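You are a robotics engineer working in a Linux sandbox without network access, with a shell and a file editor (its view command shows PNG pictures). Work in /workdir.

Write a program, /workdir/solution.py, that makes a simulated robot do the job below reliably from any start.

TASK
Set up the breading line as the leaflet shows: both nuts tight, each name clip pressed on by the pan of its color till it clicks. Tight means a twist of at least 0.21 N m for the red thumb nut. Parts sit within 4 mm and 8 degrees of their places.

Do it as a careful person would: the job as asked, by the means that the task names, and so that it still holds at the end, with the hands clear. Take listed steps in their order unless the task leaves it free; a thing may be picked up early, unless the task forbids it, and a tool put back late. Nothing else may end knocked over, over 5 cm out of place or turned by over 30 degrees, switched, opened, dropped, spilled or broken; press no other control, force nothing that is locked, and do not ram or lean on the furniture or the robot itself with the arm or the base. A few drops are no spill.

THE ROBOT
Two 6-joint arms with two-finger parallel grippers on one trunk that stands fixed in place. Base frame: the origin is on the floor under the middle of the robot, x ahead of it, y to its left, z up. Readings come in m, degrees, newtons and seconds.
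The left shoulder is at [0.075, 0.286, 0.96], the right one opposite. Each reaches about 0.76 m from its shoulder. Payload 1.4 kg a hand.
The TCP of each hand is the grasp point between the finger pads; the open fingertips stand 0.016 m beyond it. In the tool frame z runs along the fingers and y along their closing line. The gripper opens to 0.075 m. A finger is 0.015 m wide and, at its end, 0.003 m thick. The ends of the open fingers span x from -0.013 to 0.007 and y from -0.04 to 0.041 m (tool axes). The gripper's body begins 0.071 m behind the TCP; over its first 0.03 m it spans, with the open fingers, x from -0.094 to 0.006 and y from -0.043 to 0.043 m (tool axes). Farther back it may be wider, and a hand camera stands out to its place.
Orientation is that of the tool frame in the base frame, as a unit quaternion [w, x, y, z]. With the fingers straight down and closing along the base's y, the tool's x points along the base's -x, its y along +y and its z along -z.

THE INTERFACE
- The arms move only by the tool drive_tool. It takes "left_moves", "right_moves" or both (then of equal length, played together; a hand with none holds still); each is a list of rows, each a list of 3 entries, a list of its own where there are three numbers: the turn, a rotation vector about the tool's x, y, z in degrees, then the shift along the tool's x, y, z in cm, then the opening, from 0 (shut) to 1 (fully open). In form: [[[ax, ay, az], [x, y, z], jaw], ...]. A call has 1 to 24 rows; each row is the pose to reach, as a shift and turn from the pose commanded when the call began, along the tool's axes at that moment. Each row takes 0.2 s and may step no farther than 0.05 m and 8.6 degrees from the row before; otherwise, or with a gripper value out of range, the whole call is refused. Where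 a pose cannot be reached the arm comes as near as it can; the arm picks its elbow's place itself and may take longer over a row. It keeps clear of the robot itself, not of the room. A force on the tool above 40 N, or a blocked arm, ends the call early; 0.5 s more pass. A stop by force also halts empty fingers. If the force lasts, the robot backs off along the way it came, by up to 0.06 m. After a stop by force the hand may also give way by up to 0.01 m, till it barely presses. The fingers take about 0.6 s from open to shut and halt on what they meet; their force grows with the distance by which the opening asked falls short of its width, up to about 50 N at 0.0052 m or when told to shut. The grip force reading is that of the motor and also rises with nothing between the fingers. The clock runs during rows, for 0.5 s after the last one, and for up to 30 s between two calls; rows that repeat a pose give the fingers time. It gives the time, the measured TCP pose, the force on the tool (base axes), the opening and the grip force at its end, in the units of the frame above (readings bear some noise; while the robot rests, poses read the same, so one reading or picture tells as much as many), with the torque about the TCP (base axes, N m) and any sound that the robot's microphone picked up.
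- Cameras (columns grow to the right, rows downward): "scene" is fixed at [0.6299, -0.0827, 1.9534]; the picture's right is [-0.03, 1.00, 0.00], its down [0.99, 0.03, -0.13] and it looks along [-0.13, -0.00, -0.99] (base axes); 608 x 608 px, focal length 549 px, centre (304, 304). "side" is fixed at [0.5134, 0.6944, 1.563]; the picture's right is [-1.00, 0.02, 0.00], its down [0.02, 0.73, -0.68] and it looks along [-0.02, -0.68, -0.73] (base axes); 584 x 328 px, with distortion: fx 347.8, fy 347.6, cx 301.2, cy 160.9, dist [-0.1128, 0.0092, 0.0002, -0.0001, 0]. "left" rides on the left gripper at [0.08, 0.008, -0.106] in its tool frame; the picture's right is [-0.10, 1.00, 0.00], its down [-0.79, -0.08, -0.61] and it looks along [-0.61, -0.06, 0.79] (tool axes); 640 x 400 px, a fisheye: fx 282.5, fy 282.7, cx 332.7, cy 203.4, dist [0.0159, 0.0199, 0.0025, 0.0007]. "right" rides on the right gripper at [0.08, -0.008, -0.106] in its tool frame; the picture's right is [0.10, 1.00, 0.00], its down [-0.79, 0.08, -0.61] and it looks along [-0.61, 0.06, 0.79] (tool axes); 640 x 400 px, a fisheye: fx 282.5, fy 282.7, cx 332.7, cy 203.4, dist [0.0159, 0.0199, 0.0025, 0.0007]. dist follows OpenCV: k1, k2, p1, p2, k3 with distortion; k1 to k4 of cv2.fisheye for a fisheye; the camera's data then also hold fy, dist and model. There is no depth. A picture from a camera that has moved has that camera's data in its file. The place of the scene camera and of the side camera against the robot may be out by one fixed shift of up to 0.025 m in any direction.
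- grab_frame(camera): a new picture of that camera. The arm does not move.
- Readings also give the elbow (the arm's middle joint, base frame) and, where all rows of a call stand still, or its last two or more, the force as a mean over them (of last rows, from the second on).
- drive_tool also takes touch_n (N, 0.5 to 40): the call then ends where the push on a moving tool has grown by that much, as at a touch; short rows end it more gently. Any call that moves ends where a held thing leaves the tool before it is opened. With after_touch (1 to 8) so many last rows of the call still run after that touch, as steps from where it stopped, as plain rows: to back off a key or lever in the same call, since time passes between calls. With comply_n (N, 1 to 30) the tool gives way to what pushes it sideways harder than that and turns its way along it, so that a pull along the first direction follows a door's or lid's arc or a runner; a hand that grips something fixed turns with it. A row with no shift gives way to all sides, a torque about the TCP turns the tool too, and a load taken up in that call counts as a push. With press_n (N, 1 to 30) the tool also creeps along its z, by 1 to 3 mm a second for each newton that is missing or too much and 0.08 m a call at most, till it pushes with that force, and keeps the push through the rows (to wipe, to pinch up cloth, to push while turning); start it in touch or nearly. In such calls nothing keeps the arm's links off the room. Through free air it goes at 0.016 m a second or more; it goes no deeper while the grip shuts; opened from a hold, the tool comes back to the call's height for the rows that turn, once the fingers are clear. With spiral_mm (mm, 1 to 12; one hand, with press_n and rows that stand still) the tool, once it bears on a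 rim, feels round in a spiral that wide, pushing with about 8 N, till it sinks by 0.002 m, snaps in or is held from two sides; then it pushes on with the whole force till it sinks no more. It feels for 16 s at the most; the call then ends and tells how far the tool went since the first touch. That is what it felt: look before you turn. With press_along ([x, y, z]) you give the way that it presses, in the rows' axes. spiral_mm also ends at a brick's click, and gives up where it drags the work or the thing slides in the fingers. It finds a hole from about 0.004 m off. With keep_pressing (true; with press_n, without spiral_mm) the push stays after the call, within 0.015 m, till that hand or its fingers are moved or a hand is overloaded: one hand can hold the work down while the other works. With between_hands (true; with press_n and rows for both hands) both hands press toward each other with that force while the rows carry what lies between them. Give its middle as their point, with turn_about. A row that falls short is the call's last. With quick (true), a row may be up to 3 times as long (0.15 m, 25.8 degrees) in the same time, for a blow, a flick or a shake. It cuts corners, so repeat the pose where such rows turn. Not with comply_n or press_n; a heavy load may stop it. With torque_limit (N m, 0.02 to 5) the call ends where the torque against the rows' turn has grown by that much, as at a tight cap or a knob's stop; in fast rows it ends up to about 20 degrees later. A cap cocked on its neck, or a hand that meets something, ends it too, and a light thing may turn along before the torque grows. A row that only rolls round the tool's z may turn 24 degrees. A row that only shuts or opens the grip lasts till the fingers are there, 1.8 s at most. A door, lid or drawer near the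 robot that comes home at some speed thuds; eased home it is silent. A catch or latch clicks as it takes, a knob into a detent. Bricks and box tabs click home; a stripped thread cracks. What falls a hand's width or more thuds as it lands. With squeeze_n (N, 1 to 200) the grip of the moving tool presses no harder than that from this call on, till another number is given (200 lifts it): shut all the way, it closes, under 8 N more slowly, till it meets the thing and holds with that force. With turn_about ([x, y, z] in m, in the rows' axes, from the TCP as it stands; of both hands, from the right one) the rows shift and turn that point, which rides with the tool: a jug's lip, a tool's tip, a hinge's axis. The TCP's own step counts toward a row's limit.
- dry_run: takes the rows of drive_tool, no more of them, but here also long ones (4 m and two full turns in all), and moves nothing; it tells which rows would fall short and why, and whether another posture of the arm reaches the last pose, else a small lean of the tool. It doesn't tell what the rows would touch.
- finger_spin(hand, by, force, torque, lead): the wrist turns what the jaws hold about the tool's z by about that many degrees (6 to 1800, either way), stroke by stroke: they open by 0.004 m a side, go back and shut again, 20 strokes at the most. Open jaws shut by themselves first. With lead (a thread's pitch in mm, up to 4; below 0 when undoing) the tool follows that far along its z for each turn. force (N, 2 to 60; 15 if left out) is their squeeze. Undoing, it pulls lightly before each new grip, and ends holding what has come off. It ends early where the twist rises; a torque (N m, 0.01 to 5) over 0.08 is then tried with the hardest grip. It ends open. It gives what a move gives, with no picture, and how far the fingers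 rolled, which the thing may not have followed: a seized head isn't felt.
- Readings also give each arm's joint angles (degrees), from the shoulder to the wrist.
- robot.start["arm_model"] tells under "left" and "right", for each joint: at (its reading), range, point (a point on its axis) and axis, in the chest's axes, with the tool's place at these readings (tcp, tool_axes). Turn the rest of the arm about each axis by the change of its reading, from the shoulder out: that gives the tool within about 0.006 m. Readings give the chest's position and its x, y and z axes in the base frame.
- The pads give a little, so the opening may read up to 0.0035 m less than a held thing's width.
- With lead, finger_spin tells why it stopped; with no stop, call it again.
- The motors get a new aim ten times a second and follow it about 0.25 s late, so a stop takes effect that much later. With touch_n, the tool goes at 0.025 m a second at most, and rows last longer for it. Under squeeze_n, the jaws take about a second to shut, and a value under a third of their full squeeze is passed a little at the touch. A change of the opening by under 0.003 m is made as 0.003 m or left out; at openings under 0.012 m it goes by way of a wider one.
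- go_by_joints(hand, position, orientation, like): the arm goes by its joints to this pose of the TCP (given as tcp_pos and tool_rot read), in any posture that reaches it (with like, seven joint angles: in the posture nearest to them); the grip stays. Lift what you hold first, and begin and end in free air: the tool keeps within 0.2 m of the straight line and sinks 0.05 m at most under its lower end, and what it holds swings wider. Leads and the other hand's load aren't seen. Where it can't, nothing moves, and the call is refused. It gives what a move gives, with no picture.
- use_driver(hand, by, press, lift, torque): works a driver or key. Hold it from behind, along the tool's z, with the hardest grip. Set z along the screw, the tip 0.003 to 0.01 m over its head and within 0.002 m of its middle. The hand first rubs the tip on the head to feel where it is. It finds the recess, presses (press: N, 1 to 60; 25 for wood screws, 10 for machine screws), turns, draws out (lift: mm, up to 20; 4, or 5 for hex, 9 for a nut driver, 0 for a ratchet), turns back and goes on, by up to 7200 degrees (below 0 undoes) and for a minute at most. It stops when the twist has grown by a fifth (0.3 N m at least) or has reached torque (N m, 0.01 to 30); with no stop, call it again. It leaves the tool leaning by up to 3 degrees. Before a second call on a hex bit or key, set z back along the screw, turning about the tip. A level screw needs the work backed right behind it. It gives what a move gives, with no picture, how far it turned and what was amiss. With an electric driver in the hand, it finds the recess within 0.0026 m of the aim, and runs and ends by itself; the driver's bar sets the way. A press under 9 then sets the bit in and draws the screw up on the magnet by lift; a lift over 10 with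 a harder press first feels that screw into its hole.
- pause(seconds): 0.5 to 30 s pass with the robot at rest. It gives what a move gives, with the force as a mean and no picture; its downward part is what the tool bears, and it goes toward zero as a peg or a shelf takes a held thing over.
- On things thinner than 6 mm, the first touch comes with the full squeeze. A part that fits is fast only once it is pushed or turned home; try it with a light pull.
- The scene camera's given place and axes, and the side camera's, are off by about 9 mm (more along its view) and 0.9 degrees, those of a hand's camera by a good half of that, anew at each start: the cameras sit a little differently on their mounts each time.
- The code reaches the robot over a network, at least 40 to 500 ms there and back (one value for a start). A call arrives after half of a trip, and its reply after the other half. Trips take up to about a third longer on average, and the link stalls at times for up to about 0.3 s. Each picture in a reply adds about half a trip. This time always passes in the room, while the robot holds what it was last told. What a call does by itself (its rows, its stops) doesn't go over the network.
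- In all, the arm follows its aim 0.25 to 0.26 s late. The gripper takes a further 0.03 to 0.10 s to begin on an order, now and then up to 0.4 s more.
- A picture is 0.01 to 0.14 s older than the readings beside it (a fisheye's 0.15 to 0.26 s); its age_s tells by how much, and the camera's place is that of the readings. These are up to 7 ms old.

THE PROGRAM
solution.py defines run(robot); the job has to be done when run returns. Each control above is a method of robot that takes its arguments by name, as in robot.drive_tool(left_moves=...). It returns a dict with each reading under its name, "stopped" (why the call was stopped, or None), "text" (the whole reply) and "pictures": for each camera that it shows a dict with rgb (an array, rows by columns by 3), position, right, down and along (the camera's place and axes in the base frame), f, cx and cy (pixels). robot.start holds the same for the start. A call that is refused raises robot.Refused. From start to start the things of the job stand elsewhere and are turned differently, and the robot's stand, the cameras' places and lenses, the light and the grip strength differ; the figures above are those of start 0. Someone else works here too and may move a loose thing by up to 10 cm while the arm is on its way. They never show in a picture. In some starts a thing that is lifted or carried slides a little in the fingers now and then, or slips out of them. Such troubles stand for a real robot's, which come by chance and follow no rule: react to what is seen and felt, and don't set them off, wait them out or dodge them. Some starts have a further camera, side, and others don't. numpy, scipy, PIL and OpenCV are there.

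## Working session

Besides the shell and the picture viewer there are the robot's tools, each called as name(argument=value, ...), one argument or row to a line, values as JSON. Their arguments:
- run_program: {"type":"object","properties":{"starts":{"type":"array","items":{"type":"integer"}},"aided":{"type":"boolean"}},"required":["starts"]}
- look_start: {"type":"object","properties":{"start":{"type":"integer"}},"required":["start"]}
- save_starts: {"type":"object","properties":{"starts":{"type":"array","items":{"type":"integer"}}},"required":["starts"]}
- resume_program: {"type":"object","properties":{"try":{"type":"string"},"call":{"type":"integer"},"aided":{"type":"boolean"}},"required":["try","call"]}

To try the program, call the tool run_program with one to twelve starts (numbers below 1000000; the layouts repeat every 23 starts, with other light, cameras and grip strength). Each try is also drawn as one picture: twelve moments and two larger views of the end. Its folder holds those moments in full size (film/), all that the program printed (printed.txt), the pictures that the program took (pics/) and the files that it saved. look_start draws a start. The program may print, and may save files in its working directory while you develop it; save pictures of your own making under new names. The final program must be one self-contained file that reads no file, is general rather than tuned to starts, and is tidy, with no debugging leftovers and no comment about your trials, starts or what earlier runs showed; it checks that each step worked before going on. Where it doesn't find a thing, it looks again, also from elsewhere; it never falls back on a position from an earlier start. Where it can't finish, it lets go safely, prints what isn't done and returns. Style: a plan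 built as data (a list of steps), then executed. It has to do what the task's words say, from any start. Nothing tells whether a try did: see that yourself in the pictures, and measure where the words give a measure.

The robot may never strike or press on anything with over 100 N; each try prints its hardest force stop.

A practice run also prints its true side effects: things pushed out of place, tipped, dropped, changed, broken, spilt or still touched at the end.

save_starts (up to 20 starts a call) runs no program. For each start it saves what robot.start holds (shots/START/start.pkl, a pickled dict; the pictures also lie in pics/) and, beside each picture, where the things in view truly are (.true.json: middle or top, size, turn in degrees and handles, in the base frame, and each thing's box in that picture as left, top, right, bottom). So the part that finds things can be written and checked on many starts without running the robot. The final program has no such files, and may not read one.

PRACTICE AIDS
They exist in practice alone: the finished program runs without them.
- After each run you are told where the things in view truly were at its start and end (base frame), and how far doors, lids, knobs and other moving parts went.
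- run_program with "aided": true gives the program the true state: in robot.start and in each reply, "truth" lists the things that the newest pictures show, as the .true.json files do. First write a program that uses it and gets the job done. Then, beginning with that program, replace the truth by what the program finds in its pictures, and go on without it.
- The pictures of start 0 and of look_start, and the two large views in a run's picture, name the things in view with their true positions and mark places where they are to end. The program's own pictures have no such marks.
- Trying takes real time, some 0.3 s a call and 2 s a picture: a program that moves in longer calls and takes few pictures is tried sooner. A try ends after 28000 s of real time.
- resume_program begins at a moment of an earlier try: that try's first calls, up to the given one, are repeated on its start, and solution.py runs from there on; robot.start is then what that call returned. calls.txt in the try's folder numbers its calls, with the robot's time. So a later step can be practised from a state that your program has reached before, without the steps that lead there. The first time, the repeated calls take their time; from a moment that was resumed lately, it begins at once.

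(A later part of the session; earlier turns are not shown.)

View /workdir/v/m0.png

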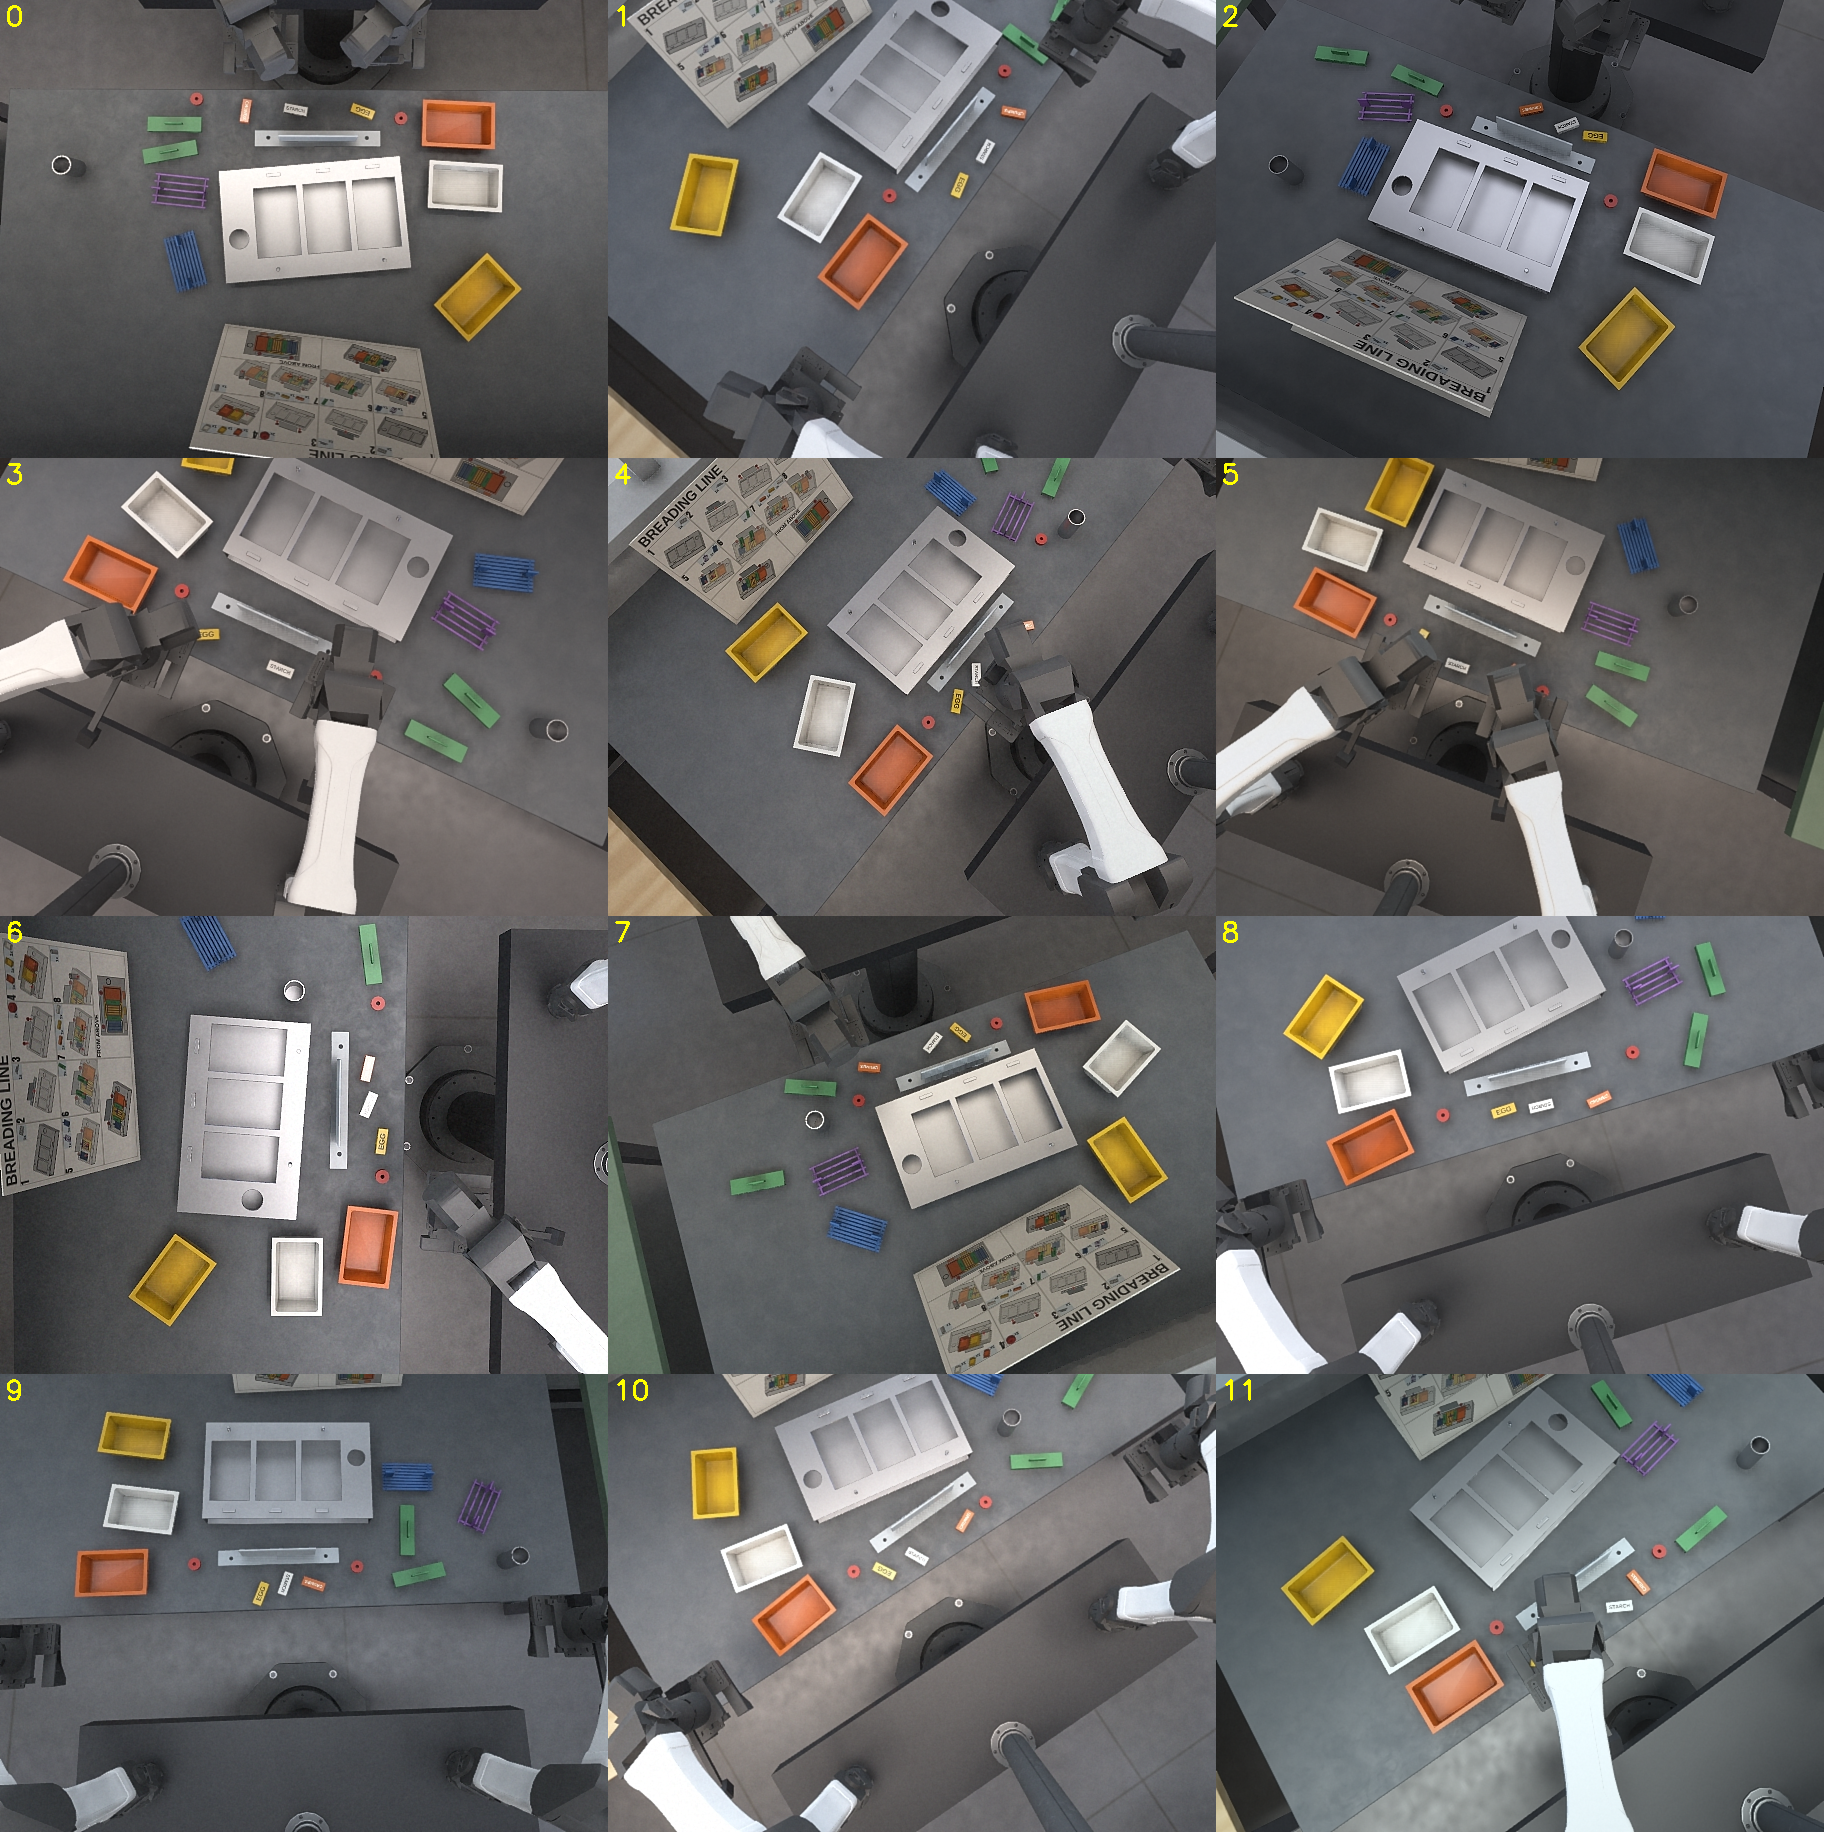

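View /workdir/v/m1.png

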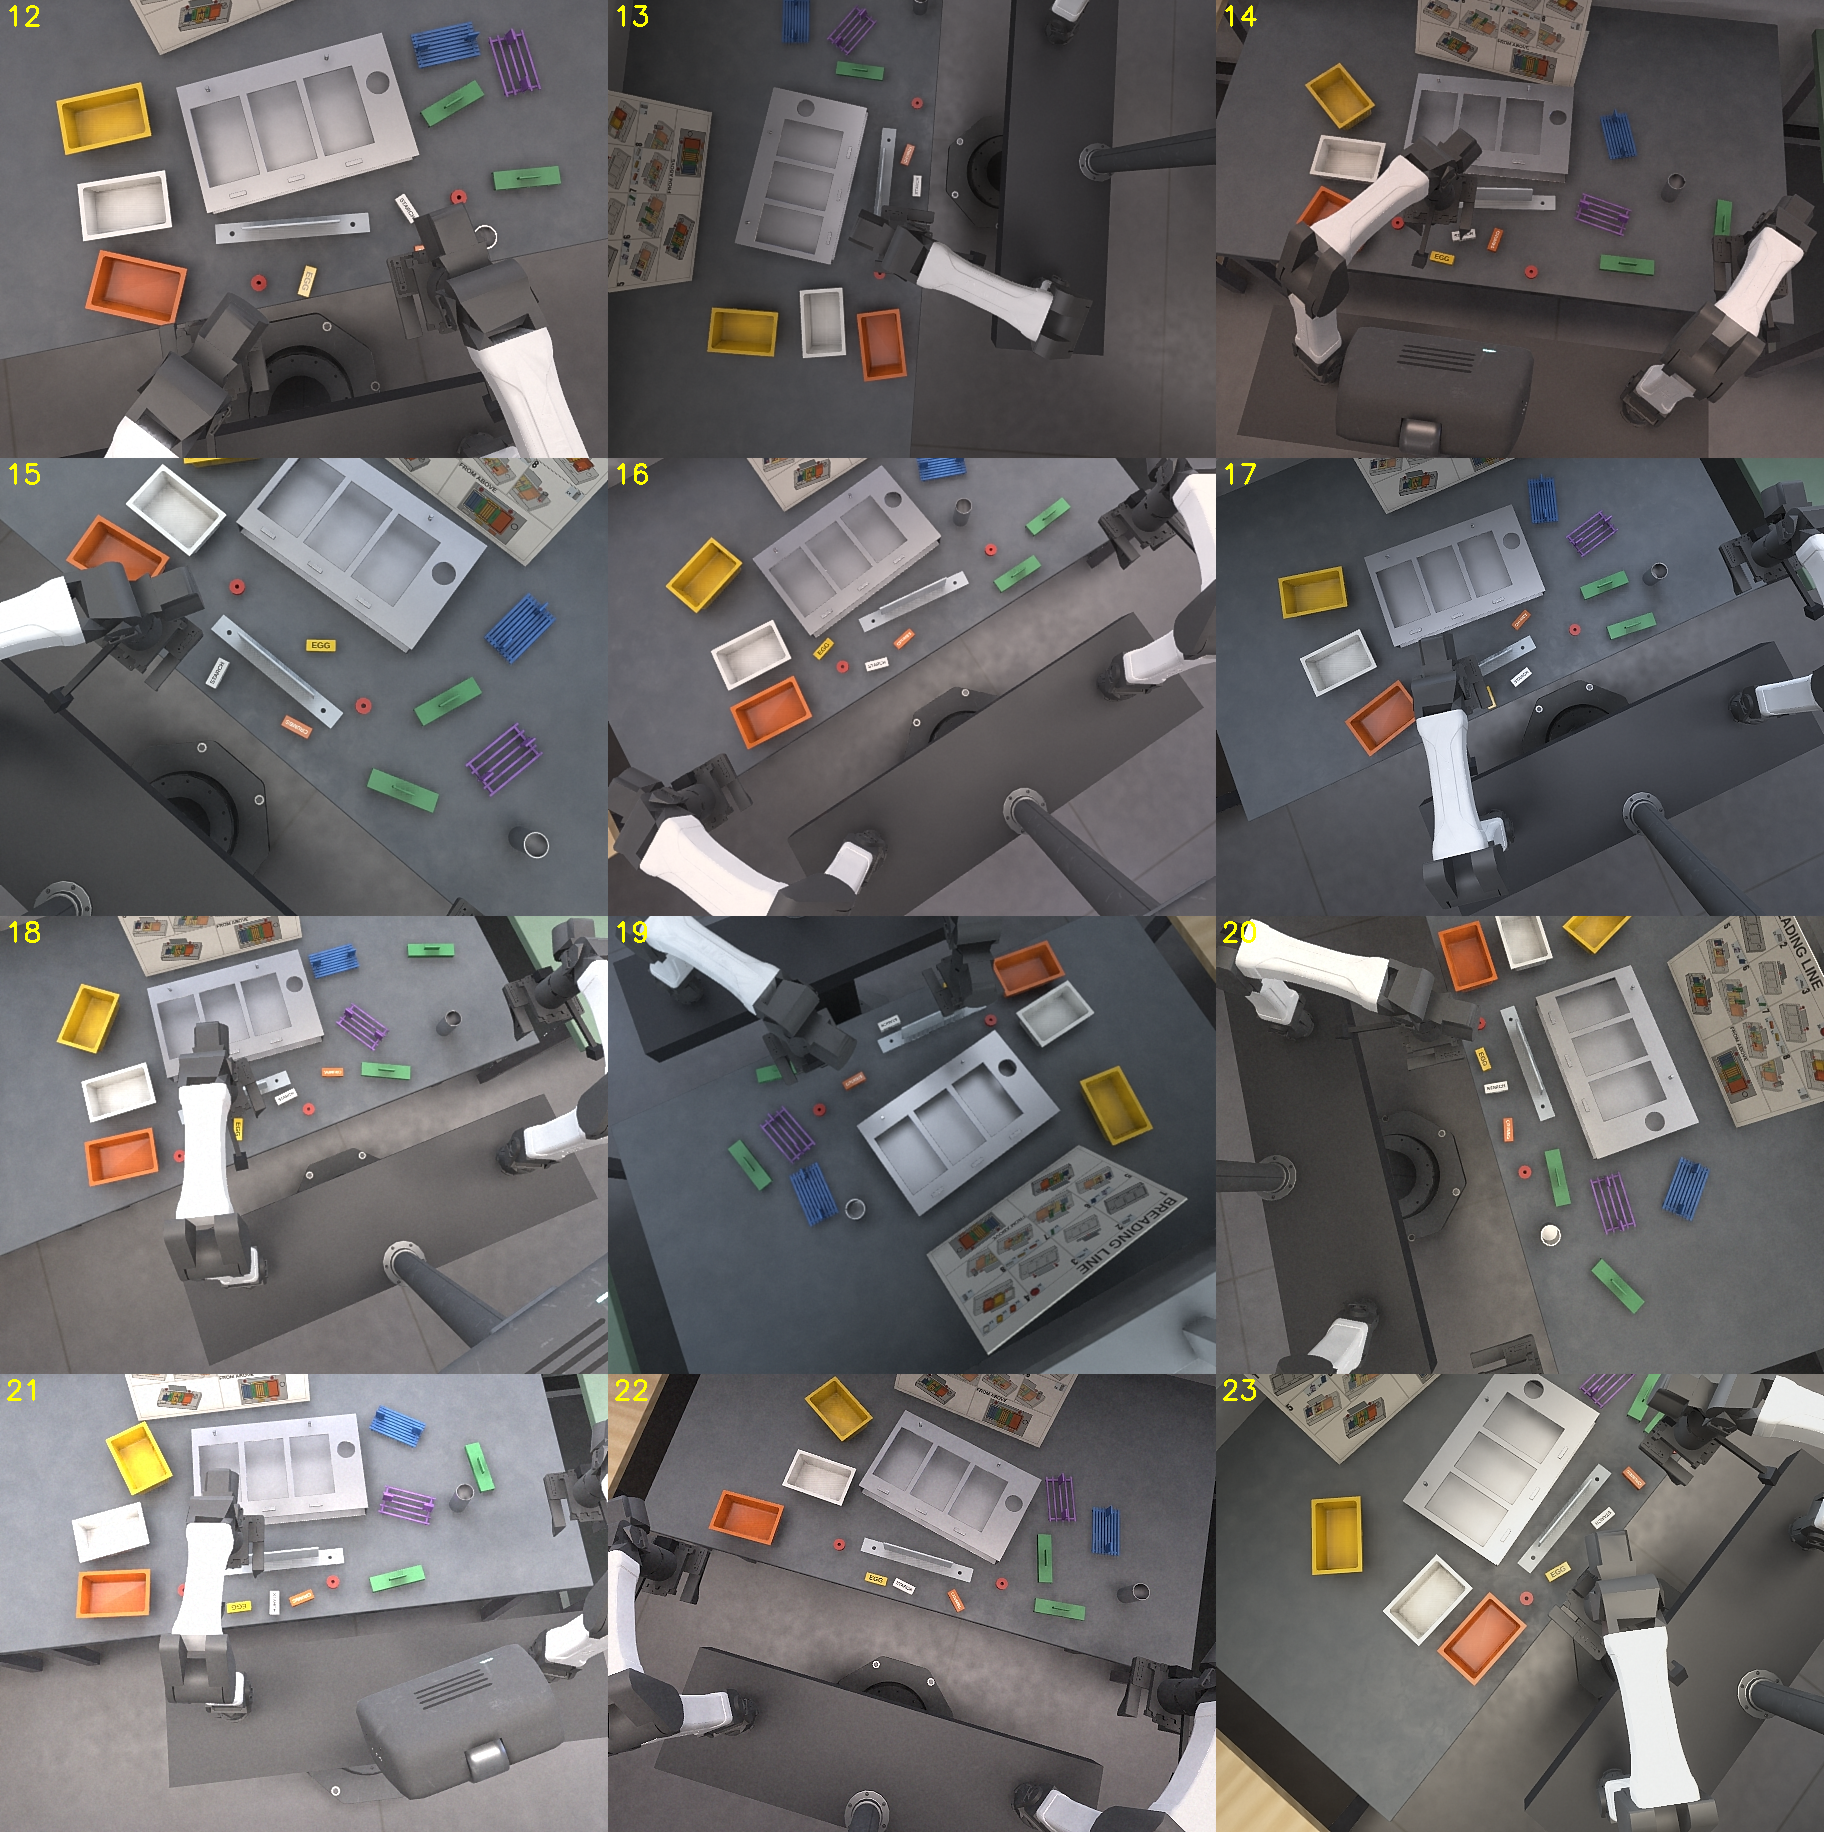

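```bash
cd /workdir; cat >> mont.py <<'E'
import json,glob
def truth(s):
    out={}
    for c in ('scene','side','left','right'):
        try: t=json.load(open(f'/workdir/shots/{s}/pics/000_{c}.true.json'))['things']
        except FileNotFoundError: continue
        for o in t: out[(o['name'],tuple(o['centre']))]=o
    return list(out.values())
E
python3 -c "
from mont import *
for s in range(40):
    d=load(s);T=truth(s)
    f=[o for o in T if o['name']=='breading frame'][0]
    p=d['pictures']['scene']
    print(s,len(T),f['centre'],f['yaw'],f['size'],f['foot_top_z'],'cam',p['position'],p['along'],p['f'],p['rgb'].shape,'side' in d['pictures'],d['left_tcp_pos'],d['right_tcp_pos'],d['chest position'])
"
python3 -c "
from mont import *
import collections
D=collections.defaultdict(list)
for s in range(40):
    for o in truth(s): D[o['name']].append(o['centre']+o['size']+[o['yaw'],o['tilt']]); 
    for o in truth(s):
        if set(o)-{'name','centre','size','yaw','tilt','foot_top_z','box'}: print(o)
np.set_printoptions(suppress=True,precision=3,linewidth=200)
for k,v in D.items(): v=np.array(v); print(k,len(v),v.min(0),v.max(0))
"
```

```text
0 15 [0.622, -0.059, 0.778] -85.0 [0.385, 0.233, 0.076] [0.74, 0.816] cam [ 0.6299 -0.0827  1.9534] [-0.1277 -0.0035 -0.9918] 548.8 (608, 608, 3) True [0.2657, 0.0698, 0.9722] [0.2937, -0.1576, 1.0039] [0.0001, -0.0002, 0.9599]
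1 15 [0.603, -0.205, 0.778] -91.0 [0.385, 0.233, 0.076] [0.74, 0.816] cam [0.3177 0.2105 1.8592] [ 0.1646 -0.2294 -0.9593] 529.5 (608, 608, 3) True [0.305, 0.3804, 0.9706] [0.2949, -0.3202, 1.0011] [-0.0, 0.0001, 0.96]
2 15 [0.667, 0.012, 0.778] -87.0 [0.385, 0.233, 0.076] [0.74, 0.816] cam [0.8909 0.1898 1.8493] [-0.3133 -0.1393 -0.9394] 532.2 (608, 608, 3) True [0.3101, 0.1238, 0.9726] [0.3168, -0.0988, 0.9718] [-0.0002, 0.0001, 0.96]
3 15 [0.647, -0.106, 0.778] -93.0 [0.385, 0.233, 0.076] [0.74, 0.816] cam [ 0.3498 -0.1795  1.8852] [ 0.1296  0.0569 -0.9899] 565.9 (608, 608, 3) True [0.2631, 0.0621, 0.9745] [0.3251, -0.2222, 0.972] [-0.0, 0.0, 0.96]
4 15 [0.593, 0.051, 0.778] -90.0 [0.385, 0.233, 0.076] [0.74, 0.816] cam [0.4158 0.3045 1.8511] [ 0.1493 -0.1797 -0.9723] 477.7 (608, 608, 3) True [0.3003, 0.1505, 1.0028] [0.2709, -0.458, 1.0014] [0.0001, -0.0001, 0.9601]
5 15 [0.65, 0.058, 0.778] -94.0 [0.385, 0.233, 0.076] [0.74, 0.816] cam [ 0.4475 -0.0684  1.7952] [ 0.0841  0.0297 -0.996 ] 458.8 (608, 608, 3) True [0.3071, 0.1318, 0.973] [0.3151, -0.1057, 0.9735] [-0.0, 0.0001, 0.9599]
6 15 [0.656, -0.071, 0.778] 86.0 [0.385, 0.233, 0.076] [0.74, 0.816] cam [ 0.5552 -0.1988  1.9537] [-0.0202  0.0372 -0.9991] 589.0 (608, 608, 3) True [0.2682, 0.0553, 0.9742] [0.2266, -0.5008, 0.971] [0.0, 0.0, 0.96]
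7 15 [0.606, -0.003, 0.778] -90.0 [0.385, 0.233, 0.076] [0.74, 0.816] cam [ 0.6826 -0.1607  1.8718] [-0.2093  0.0777 -0.9748] 483.1 (608, 608, 3) True [0.2809, 0.434, 0.9963] [0.3272, -0.2202, 0.972] [-0.0001, 0.0001, 0.9599]
8 15 [0.657, -0.027, 0.778] -79.0 [0.385, 0.233, 0.076] [0.74, 0.816] cam [0.3594 0.0174 1.8911] [ 0.1046 -0.0323 -0.994 ] 523.4 (608, 608, 3) True [0.2781, 0.4388, 0.9693] [0.2436, -0.4846, 0.9692] [0.0002, 0.0001, 0.96]
9 15 [0.696, 0.017, 0.778] -92.0 [0.385, 0.233, 0.076] [0.74, 0.816] cam [0.3113 0.0052 1.8753] [ 0.2387 -0.0072 -0.9711] 482.8 (608, 608, 3) True [0.2508, 0.4709, 0.9708] [0.2735, -0.4524, 0.9755] [-0.0, -0.0, 0.96]
10 15 [0.646, -0.106, 0.778] 81.0 [0.385, 0.233, 0.076] [0.74, 0.816] cam [3.2220e-01 3.0000e-04 1.9051e+00] [ 0.1033 -0.0692 -0.9922] 502.1 (608, 608, 3) True [0.2989, 0.4025, 0.9708] [0.2128, -0.5125, 0.9746] [-0.0001, 0.0, 0.9601]
11 15 [0.692, 0.005, 0.778] -77.0 [0.385, 0.233, 0.076] [0.74, 0.816] cam [0.3453 0.2154 1.8896] [ 0.2428 -0.1631 -0.9563] 561.9 (608, 608, 3) True [0.2992, 0.1478, 0.9728] [0.2605, -0.4628, 1.0145] [0.0001, -0.0002, 0.96]
12 15 [0.642, -0.126, 0.778] -86.0 [0.385, 0.233, 0.076] [0.74, 0.816] cam [ 0.4182 -0.1042  1.8542] [ 0.1463 -0.0304 -0.9888] 594.8 (608, 608, 3) True [0.2705, 0.0427, 0.9982] [0.2971, -0.2607, 1.0233] [0.0001, 0.0002, 0.9601]
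13 15 [0.643, 0.079, 0.778] -98.0 [0.385, 0.233, 0.076] [0.74, 0.816] cam [0.396  0.09   1.9334] [ 0.0062 -0.0787 -0.9969] 468.7 (608, 608, 3) True [0.3441, 0.1977, 0.972] [0.2741, -0.444, 0.9703] [-0.0, -0.0001, 0.9599]
14 15 [0.659, 0.067, 0.778] -89.0 [0.385, 0.233, 0.076] [0.74, 0.816] cam [-0.0632 -0.0801  2.1914] [ 0.4166  0.0533 -0.9075] 652.6 (608, 608, 3) True [0.3152, 0.1092, 0.9747] [0.2629, -0.4582, 0.9712] [0.0001, -0.0001, 0.9601]
15 15 [0.724, 0.034, 0.778] -88.0 [0.385, 0.233, 0.076] [0.74, 0.816] cam [ 0.373  -0.1331  1.908 ] [ 0.1499  0.1273 -0.9805] 651.1 (608, 608, 3) True [0.3053, 0.1307, 0.9732] [0.2651, -0.46, 0.9698] [0.0001, -0.0001, 0.9599]
16 15 [0.644, 0.014, 0.778] -84.0 [0.385, 0.233, 0.076] [0.74, 0.816] cam [0.2532 0.0765 1.8992] [ 0.1733 -0.1074 -0.979 ] 477.3 (608, 608, 3) True [0.2672, 0.4532, 0.9715] [0.2529, -0.4695, 0.9705] [0.0002, -0.0, 0.96]
17 15 [0.618, 0.164, 0.778] -94.0 [0.385, 0.233, 0.076] [0.74, 0.816] cam [0.3113 0.1193 1.9215] [ 0.1382 -0.0605 -0.9886] 471.2 (608, 608, 3) True [0.3072, 0.2508, 0.9726] [0.2976, -0.3988, 0.9673] [-0.0002, 0.0001, 0.9601]
18 15 [0.617, 0.141, 0.778] -95.0 [0.385, 0.233, 0.076] [0.74, 0.816] cam [0.1902 0.1356 1.9247] [ 0.1947 -0.0759 -0.9779] 475.9 (608, 608, 3) True [0.334, 0.2098, 0.9733] [0.2856, -0.4217, 0.9681] [0.0, -0.0001, 0.96]
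19 15 [0.573, 0.119, 0.778] 100.0 [0.385, 0.233, 0.076] [0.74, 0.816] cam [ 0.7055 -0.0772  1.8657] [-0.2655  0.1277 -0.9556] 487.7 (608, 608, 3) True [0.3383, 0.2054, 0.9724] [0.3195, -0.1037, 0.973] [0.0, 0.0, 0.96]
20 15 [0.696, 0.044, 0.778] -88.0 [0.385, 0.233, 0.076] [0.74, 0.816] cam [ 0.4287 -0.1582  1.8989] [ 0.0657  0.2129 -0.9749] 501.8 (608, 608, 3) True [0.2987, 0.143, 0.9741] [0.278, -0.4382, 0.9687] [0.0001, 0.0001, 0.96]
21 15 [0.571, 0.168, 0.778] -91.0 [0.385, 0.233, 0.076] [0.74, 0.816] cam [-0.0119  0.1387  2.1784] [ 0.2901 -0.035  -0.9564] 650.5 (608, 608, 3) True [0.2904, 0.2674, 0.9728] [0.3024, -0.3887, 0.9699] [0.0001, -0.0001, 0.9599]
22 15 [0.686, 0.014, 0.778] -104.0 [0.385, 0.233, 0.076] [0.74, 0.816] cam [0.2858 0.0184 1.8938] [ 0.2311  0.067  -0.9706] 469.2 (608, 608, 3) True [0.2527, 0.4744, 0.9687] [0.2702, -0.4484, 0.9702] [-0.0, 0.0001, 0.9599]
23 15 [0.622, -0.059, 0.778] -85.0 [0.385, 0.233, 0.076] [0.74, 0.816] cam [0.3964 0.1573 1.9135] [ 0.1084 -0.1374 -0.9846] 545.4 (608, 608, 3) True [0.2616, 0.0849, 1.0121] [0.3227, -0.2266, 0.9714] [0.0, 0.0, 0.96]
24 15 [0.603, -0.205, 0.778] -91.0 [0.385, 0.233, 0.076] [0.74, 0.816] cam [0.5712 0.0448 1.9355] [-0.067  -0.0676 -0.9955] 535.8 (608, 608, 3) True [0.2716, 0.0337, 0.9743] [0.3001, -0.2974, 1.0024] [-0.0, 0.0001, 0.9599]
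25 15 [0.667, 0.011, 0.778] -87.0 [0.385, 0.233, 0.076] [0.74, 0.816] cam [0.0667 0.099  2.1907] [ 0.3448 -0.1148 -0.9316] 654.7 (608, 608, 3) True [0.2593, 0.4609, 1.0199] [0.2647, -0.4614, 0.9688] [-0.0001, 0.0, 0.9601]
26 15 [0.647, -0.106, 0.778] -93.0 [0.385, 0.233, 0.076] [0.74, 0.816] cam [ 0.3875 -0.122   1.9039] [ 0.0667  0.0128 -0.9977] 437.5 (608, 608, 3) True [0.2905, 0.4135, 0.9696] [0.3413, -0.1961, 0.9723] [0.0001, 0.0, 0.96]
27 15 [0.593, 0.051, 0.778] -90.0 [0.385, 0.233, 0.076] [0.74, 0.816] cam [0.4148 0.2009 1.879 ] [ 0.1769 -0.1061 -0.9785] 415.4 (608, 608, 3) True [0.3057, 0.1312, 1.0126] [0.2707, -0.4576, 0.9695] [0.0001, -0.0, 0.96]
28 15 [0.65, 0.058, 0.778] -94.0 [0.385, 0.233, 0.076] [0.74, 0.816] cam [ 0.4075 -0.0782  1.8704] [ 0.0834  0.0825 -0.9931] 559.6 (608, 608, 3) True [0.2886, 0.1693, 1.0113] [0.2713, -0.4475, 1.0039] [-0.0001, -0.0001, 0.96]
29 15 [0.656, -0.071, 0.778] 86.0 [0.385, 0.233, 0.076] [0.74, 0.816] cam [ 0.3808 -0.2643  1.9376] [ 0.0938  0.1355 -0.9863] 538.8 (608, 608, 3) True [0.2648, 0.0762, 0.9726] [0.2276, -0.4993, 1.0078] [0.0001, -0.0001, 0.96]
30 15 [0.606, -0.003, 0.778] -90.0 [0.385, 0.233, 0.076] [0.74, 0.816] cam [0.3445 0.1452 1.8547] [ 0.1347 -0.1586 -0.9781] 510.1 (608, 608, 3) True [0.2785, 0.4339, 0.9707] [0.3446, -0.1977, 0.9723] [-0.0001, 0.0001, 0.9601]
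31 15 [0.657, -0.027, 0.778] -79.0 [0.385, 0.233, 0.076] [0.74, 0.816] cam [ 0.3106 -0.0416  1.8824] [ 0.191   0.0983 -0.9766] 503.6 (608, 608, 3) True [0.2805, 0.4399, 1.0211] [0.3354, -0.2061, 0.9729] [0.0, -0.0001, 0.9599]
32 15 [0.696, 0.017, 0.778] -92.0 [0.385, 0.233, 0.076] [0.74, 0.816] cam [0.2846 0.3511 2.1787] [ 0.1914 -0.1859 -0.9638] 702.9 (608, 608, 3) True [0.3358, 0.2091, 0.9731] [0.2717, -0.4488, 0.9918] [0.0001, 0.0001, 0.96]
33 15 [0.646, -0.106, 0.778] 81.0 [0.385, 0.233, 0.076] [0.74, 0.816] cam [0.3681 0.0105 1.9327] [ 0.1355 -0.1229 -0.9831] 517.2 (608, 608, 3) True [0.2685, 0.0528, 0.9749] [0.214, -0.5134, 0.971] [-0.0001, 0.0001, 0.96]
34 15 [0.692, 0.005, 0.778] -77.0 [0.385, 0.233, 0.076] [0.74, 0.816] cam [ 0.3205 -0.3105  1.8484] [ 0.1592  0.2819 -0.9461] 550.4 (608, 608, 3) True [0.307, 0.1295, 0.9732] [0.2593, -0.4644, 0.971] [-0.0, 0.0, 0.9601]
35 15 [0.642, -0.126, 0.778] -86.0 [0.385, 0.233, 0.076] [0.74, 0.816] cam [ 0.6185 -0.2002  1.8567] [-0.0694  0.0731 -0.9949] 609.7 (608, 608, 3) True [0.2724, 0.0219, 0.9746] [0.2091, -0.5105, 0.9726] [0.0001, 0.0, 0.96]
36 15 [0.643, 0.078, 0.778] -98.0 [0.385, 0.233, 0.076] [0.74, 0.816] cam [0.4189 0.2101 1.9222] [ 0.0543 -0.1625 -0.9852] 504.3 (608, 608, 3) True [0.2484, 0.4792, 0.9691] [0.3104, -0.1179, 0.9727] [0.0, 0.0001, 0.9599]
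37 15 [0.659, 0.067, 0.778] -89.0 [0.385, 0.233, 0.076] [0.74, 0.816] cam [ 1.7430e-01 -1.7000e-03  1.9108e+00] [ 0.3216 -0.0348 -0.9462] 516.2 (608, 608, 3) True [0.3102, 0.1323, 0.976] [0.2628, -0.458, 0.9715] [-0.0001, -0.0, 0.9602]
38 15 [0.724, 0.034, 0.778] -88.0 [0.385, 0.233, 0.076] [0.74, 0.816] cam [ 0.3693 -0.1452  1.9062] [ 0.1523  0.1378 -0.9787] 643.2 (608, 608, 3) True [0.2991, 0.1497, 0.973] [0.263, -0.4595, 0.9707] [-0.0003, -0.0, 0.9599]
39 15 [0.644, 0.014, 0.778] -84.0 [0.385, 0.233, 0.076] [0.74, 0.816] cam [ 0.368  -0.237   1.9202] [ 0.1706  0.1703 -0.9705] 621.7 (608, 608, 3) True [0.3126, 0.1162, 0.9729] [0.2567, -0.4727, 0.975] [0.0002, -0.0001, 0.96]
breading frame 40 [   0.571   -0.205    0.778    0.385    0.233    0.076 -104.       0.   ] [  0.724   0.168   0.778   0.385   0.233   0.076 100.      0.   ]
white breading pan 40 [   0.448    0.123    0.765    0.101    0.156    0.05  -150.       0.   ] [ 0.615  0.555  0.765  0.101  0.156  0.05  25.     0.   ]
yellow breading pan 40 [   0.638    0.214    0.765    0.101    0.156    0.05  -178.       0.   ] [  0.806   0.497   0.765   0.101   0.156   0.05  176.      0.   ]
orange breading pan 40 [   0.316    0.171    0.765    0.101    0.156    0.05  -180.       0.   ] [ 0.47   0.551  0.765  0.101  0.156  0.05  14.     0.   ]
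sifting grid 40 [   0.576   -0.438    0.761    0.067    0.12     0.042 -179.       0.   ] [  0.804  -0.121   0.761   0.067   0.12    0.042 159.      0.   ]
draining grid 40 [   0.429   -0.583    0.761    0.067    0.12     0.042 -167.       0.   ] [  0.742  -0.118   0.761   0.067   0.12    0.042 169.      0.   ]
drip bridge 80 [   0.283   -0.596    0.755    0.033    0.12     0.03  -180.       0.   ] [  0.743  -0.069   0.755   0.033   0.12    0.03  170.      0.   ]
fork cup 40 [   0.38    -0.629    0.782    0.039    0.039    0.085 -174.       0.   ] [  0.77   -0.163   0.782   0.039   0.039   0.085 174.      0.   ]
splash guard 40 [  0.33   -0.149   0.777   0.28    0.035   0.075 -97.      0.   ] [ 0.512  0.216  0.777  0.28   0.035  0.075 92.     0.   ]
starch name clip 40 [   0.271   -0.293    0.747    0.052    0.02     0.014 -159.       0.   ] [  0.453   0.207   0.747   0.052   0.02    0.014 174.      0.   ]
egg name clip 40 [   0.267   -0.09     0.747    0.052    0.02     0.014 -152.       0.   ] [  0.529   0.286   0.747   0.052   0.02    0.014 158.      0.   ]
crumbs name clip 40 [   0.275   -0.316    0.747    0.052    0.02     0.014 -138.       0.   ] [  0.454   0.147   0.747   0.052   0.02    0.014 168.      0.   ]
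red thumb nut 80 [   0.302   -0.389    0.748    0.028    0.028    0.016 -153.       0.   ] [  0.547   0.404   0.748   0.028   0.028   0.016 177.      0.   ]
```

look_start(
  start=6,
)

```text
time_s: 0.0
left_tcp_pos: [0.2682, 0.0553, 0.9742]
left_tool_rot: [0.007, 0.008, 1.0, 0.002]
left_ft_force: [-0.3, -0.3, 0.0]
left_torque: [0.01, 0.02, -0.01]
left_opening: 0.075
left_grasp_force: 0.0
left_joint angles: [44.5, 17.1, 0.0, 86.0, 76.5, 90.7, 43.6]
left_elbow: [0.1301, 0.2311, 1.2121]
right_tcp_pos: [0.2266, -0.5008, 0.971]
right_tool_rot: [-0.004, 0.006, 1.0, 0.002]
right_ft_force: [1.0, 0.2, -0.1]
right_torque: [0.02, -0.02, 0.05]
right_opening: 0.075
right_grasp_force: 0.0
right_joint angles: [-43.6, 4.7, 0.0, 101.8, 74.0, 90.2, -42.9]
right_elbow: [0.09, -0.329, 1.223]
chest position: [0.0, 0.0, 0.96]
chest axes: [[1.0, -0.0004, 0.0], [0.0004, 1.0, 0.0], [0.0, 0.0, 1.0]]
pictures: runs/003_start6/pics/000_scene.png, runs/003_start6/pics/000_right.png, runs/003_start6/pics/000_left.png, runs/003_start6/pics/000_side.png
```

View /workdir/runs/003_start6/pics/000_scene.png

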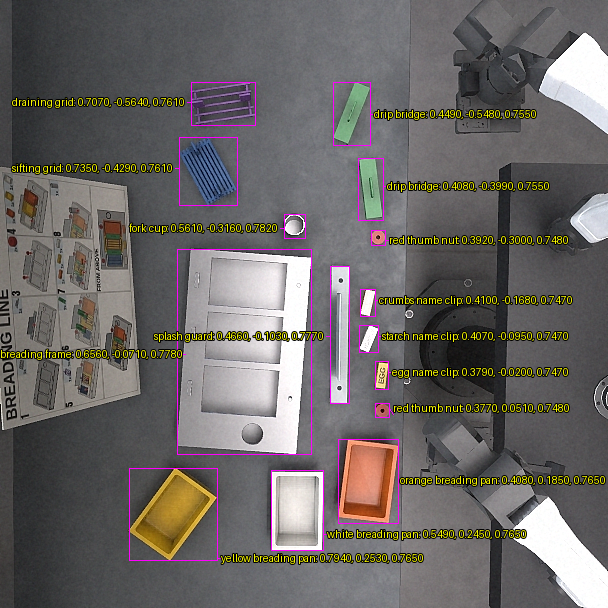

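```bash
cd /workdir; python3 -c "
from mont import *
ims=[]
for s in (2,4,6,7,19,20,35,0,24):
    p=load(s)['pictures']['scene']
    ims.append(p['rgb'])
M=np.vstack([np.hstack(ims[i:i+3]) for i in range(0,9,3)])
cv2.imwrite('v/a.png',M[...,::-1])
"
```

```text
(no output)
```

View /workdir/v/a.png

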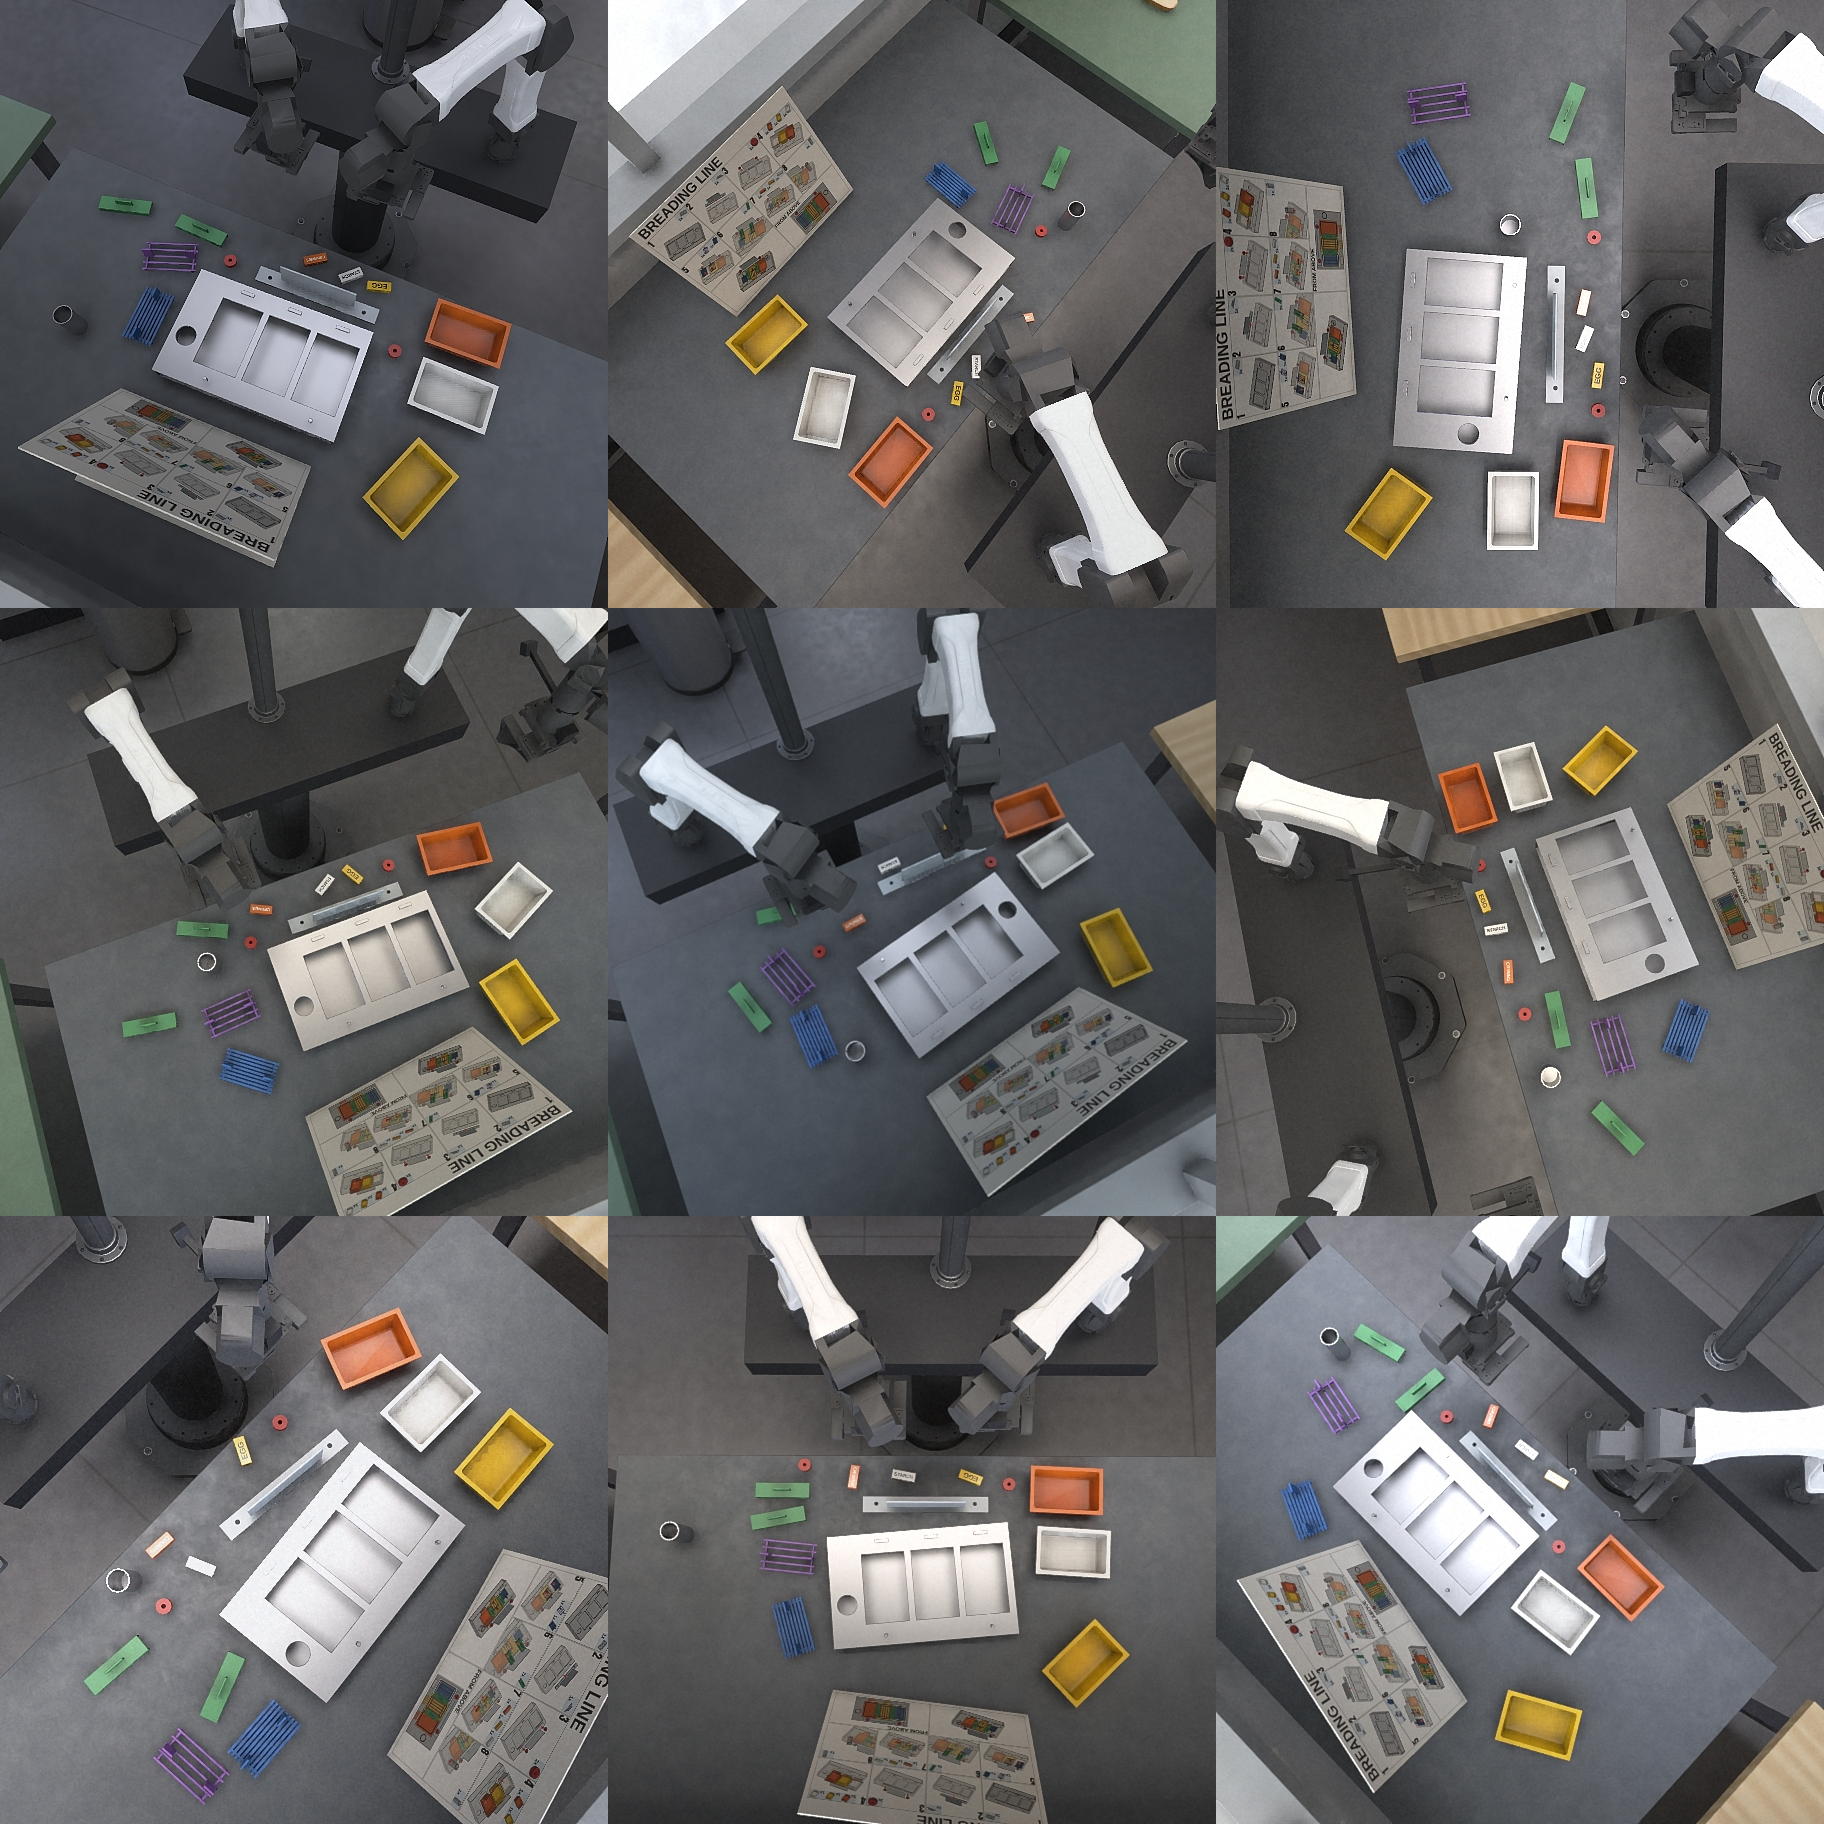

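```bash
cd /workdir; mkdir -p dev; cat > dev/xlib.py <<'E'
import numpy as np, cv2, pickle, time
from scipy.spatial.transform import Rotation as Rot
np.set_printoptions(suppress=True,precision=4,linewidth=200)
def q2R(q): return Rot.from_quat([q[1],q[2],q[3],q[0]]).as_matrix()
def R2q(R):
    x,y,z,w=Rot.from_matrix(R).as_quat(); return [float(w),float(x),float(y),float(z)]
def Rz(d): return Rot.from_euler('z',d,degrees=True).as_matrix()
def Ry(d): return Rot.from_euler('y',d,degrees=True).as_matrix()
def Rx(d): return Rot.from_euler('x',d,degrees=True).as_matrix()
DOWN=np.diag([-1.,1,-1])
def ori(yaw=0,pitch=0): return Rz(yaw)@Ry(-pitch)@DOWN
class X:
    def __init__(s,robot):
        s.r=robot; s.last=robot.start; s.log=[]
        s.cmd={h:s.pose(h) for h in('left','right')}; s.jaw={'left':1.,'right':1.}
    def pose(s,h): return np.array(s.last[h+'_tcp_pos']),q2R(s.last[h+'_tool_rot'])
    def rec(s,tag,d):
        s.last={**s.last,**d}; s.log.append((tag,d)); return d
    def joints(s,h,p,R):
        d=s.r.go_by_joints(hand=h,position=[float(v) for v in p],orientation=R2q(R)); s.cmd[h]=(np.array(p,float),R)
        return s.rec(('joints',h,np.array(p),R),d)
    def move(s,h,p=None,R=None,jaw=None,step=0.03,astep=7,hold=0,**kw):
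        p0,R0=s.cmd[h]; p=p0 if p is None else np.array(p,float); R=R0 if R is None else R
        jaw=s.jaw[h] if jaw is None else jaw
        dp=R0.T@(p-p0); rv=np.degrees(Rot.from_matrix(R0.T@R).as_rotvec())
        n=int(max(1,np.ceil(np.linalg.norm(dp)/step),np.ceil(np.linalg.norm(rv)/astep)))
        if n+hold>24:
            f=(24-hold)/n*0.99
            s.move(h,p0+f*(p-p0),R0@Rot.from_rotvec(np.radians(rv*f)).as_matrix(),jaw,step,astep,0,**kw)
            return s.move(h,p,R,jaw,step,astep,hold,**kw)
        rows=[[(rv*k/n).tolist(),(dp*100*k/n).tolist(),float(jaw)] for k in list(range(1,n+1))+[n]*hold]
        d=s.r.drive_tool(**{h+'_moves':rows},**kw); s.cmd[h]=(p,R); s.jaw[h]=jaw
        s.rec(('move',h,p,R,jaw,kw),d)
        return d
    def err(s,h):
        p,R=s.pose(h); return (p-s.cmd[h][0])*1000,np.degrees(Rot.from_matrix(R@s.cmd[h][1].T).as_rotvec())
    def grab(s,c):
        d=s.r.grab_frame(camera=c); s.log.append((('grab',c,dict((k,v) for k,v in s.last.items() if k not in('pictures','text'))),d)); return d
    def save(s): pickle.dump((s.r.start,s.log),open('log.pkl','wb'))
E
cat > dev/e1.py <<'E'
def run(robot):
    x=X(robot)
    d=x.move('left',[0.3,0.4,1.02])
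    print(d['text']); print(d.keys(), d['pictures'].keys() if 'pictures' in d else None)
    d=x.move('right',[0.45,-0.1,1.08],ori(0,40)); print(x.err('right'))
    d=x.grab('right'); print(d['text']); print(d.keys())
    for p,yaw,pit in [([0.65,-0.1,1.1],0,70),([0.75,-0.1,1.08],0,70),([0.78,-0.15,1.05],0,80),([0.78,-0.02,1.05],10,80),([0.78,-0.02,0.98],10,70),([0.78,-0.15,0.98],0,70),([0.78,-0.15,0.92],0,60),([0.78,-0.02,0.92],10,60)]:
        d=x.move('right',p,ori(yaw,pit)); print(x.err('right'),d['stopped'],d['right_joint angles'])
        x.grab('right')
    x.move('right',[0.5,-0.3,1.05],ori(0,30))
    x.move('left',[0.6,0.1,1.08],ori(0,60))
    for p,yaw,pit in [([0.78,0.08,1.05],0,80),([0.78,0.08,0.98],0,70),([0.78,0.08,0.92],0,60)]:
        d=x.move('left',p,ori(yaw,pit)); print(x.err('left'),d['stopped'],d['left_joint angles'])
        x.grab('left')
    x.save()
E
cat dev/xlib.py dev/e1.py > solution.py
```

```text
(no output)
```

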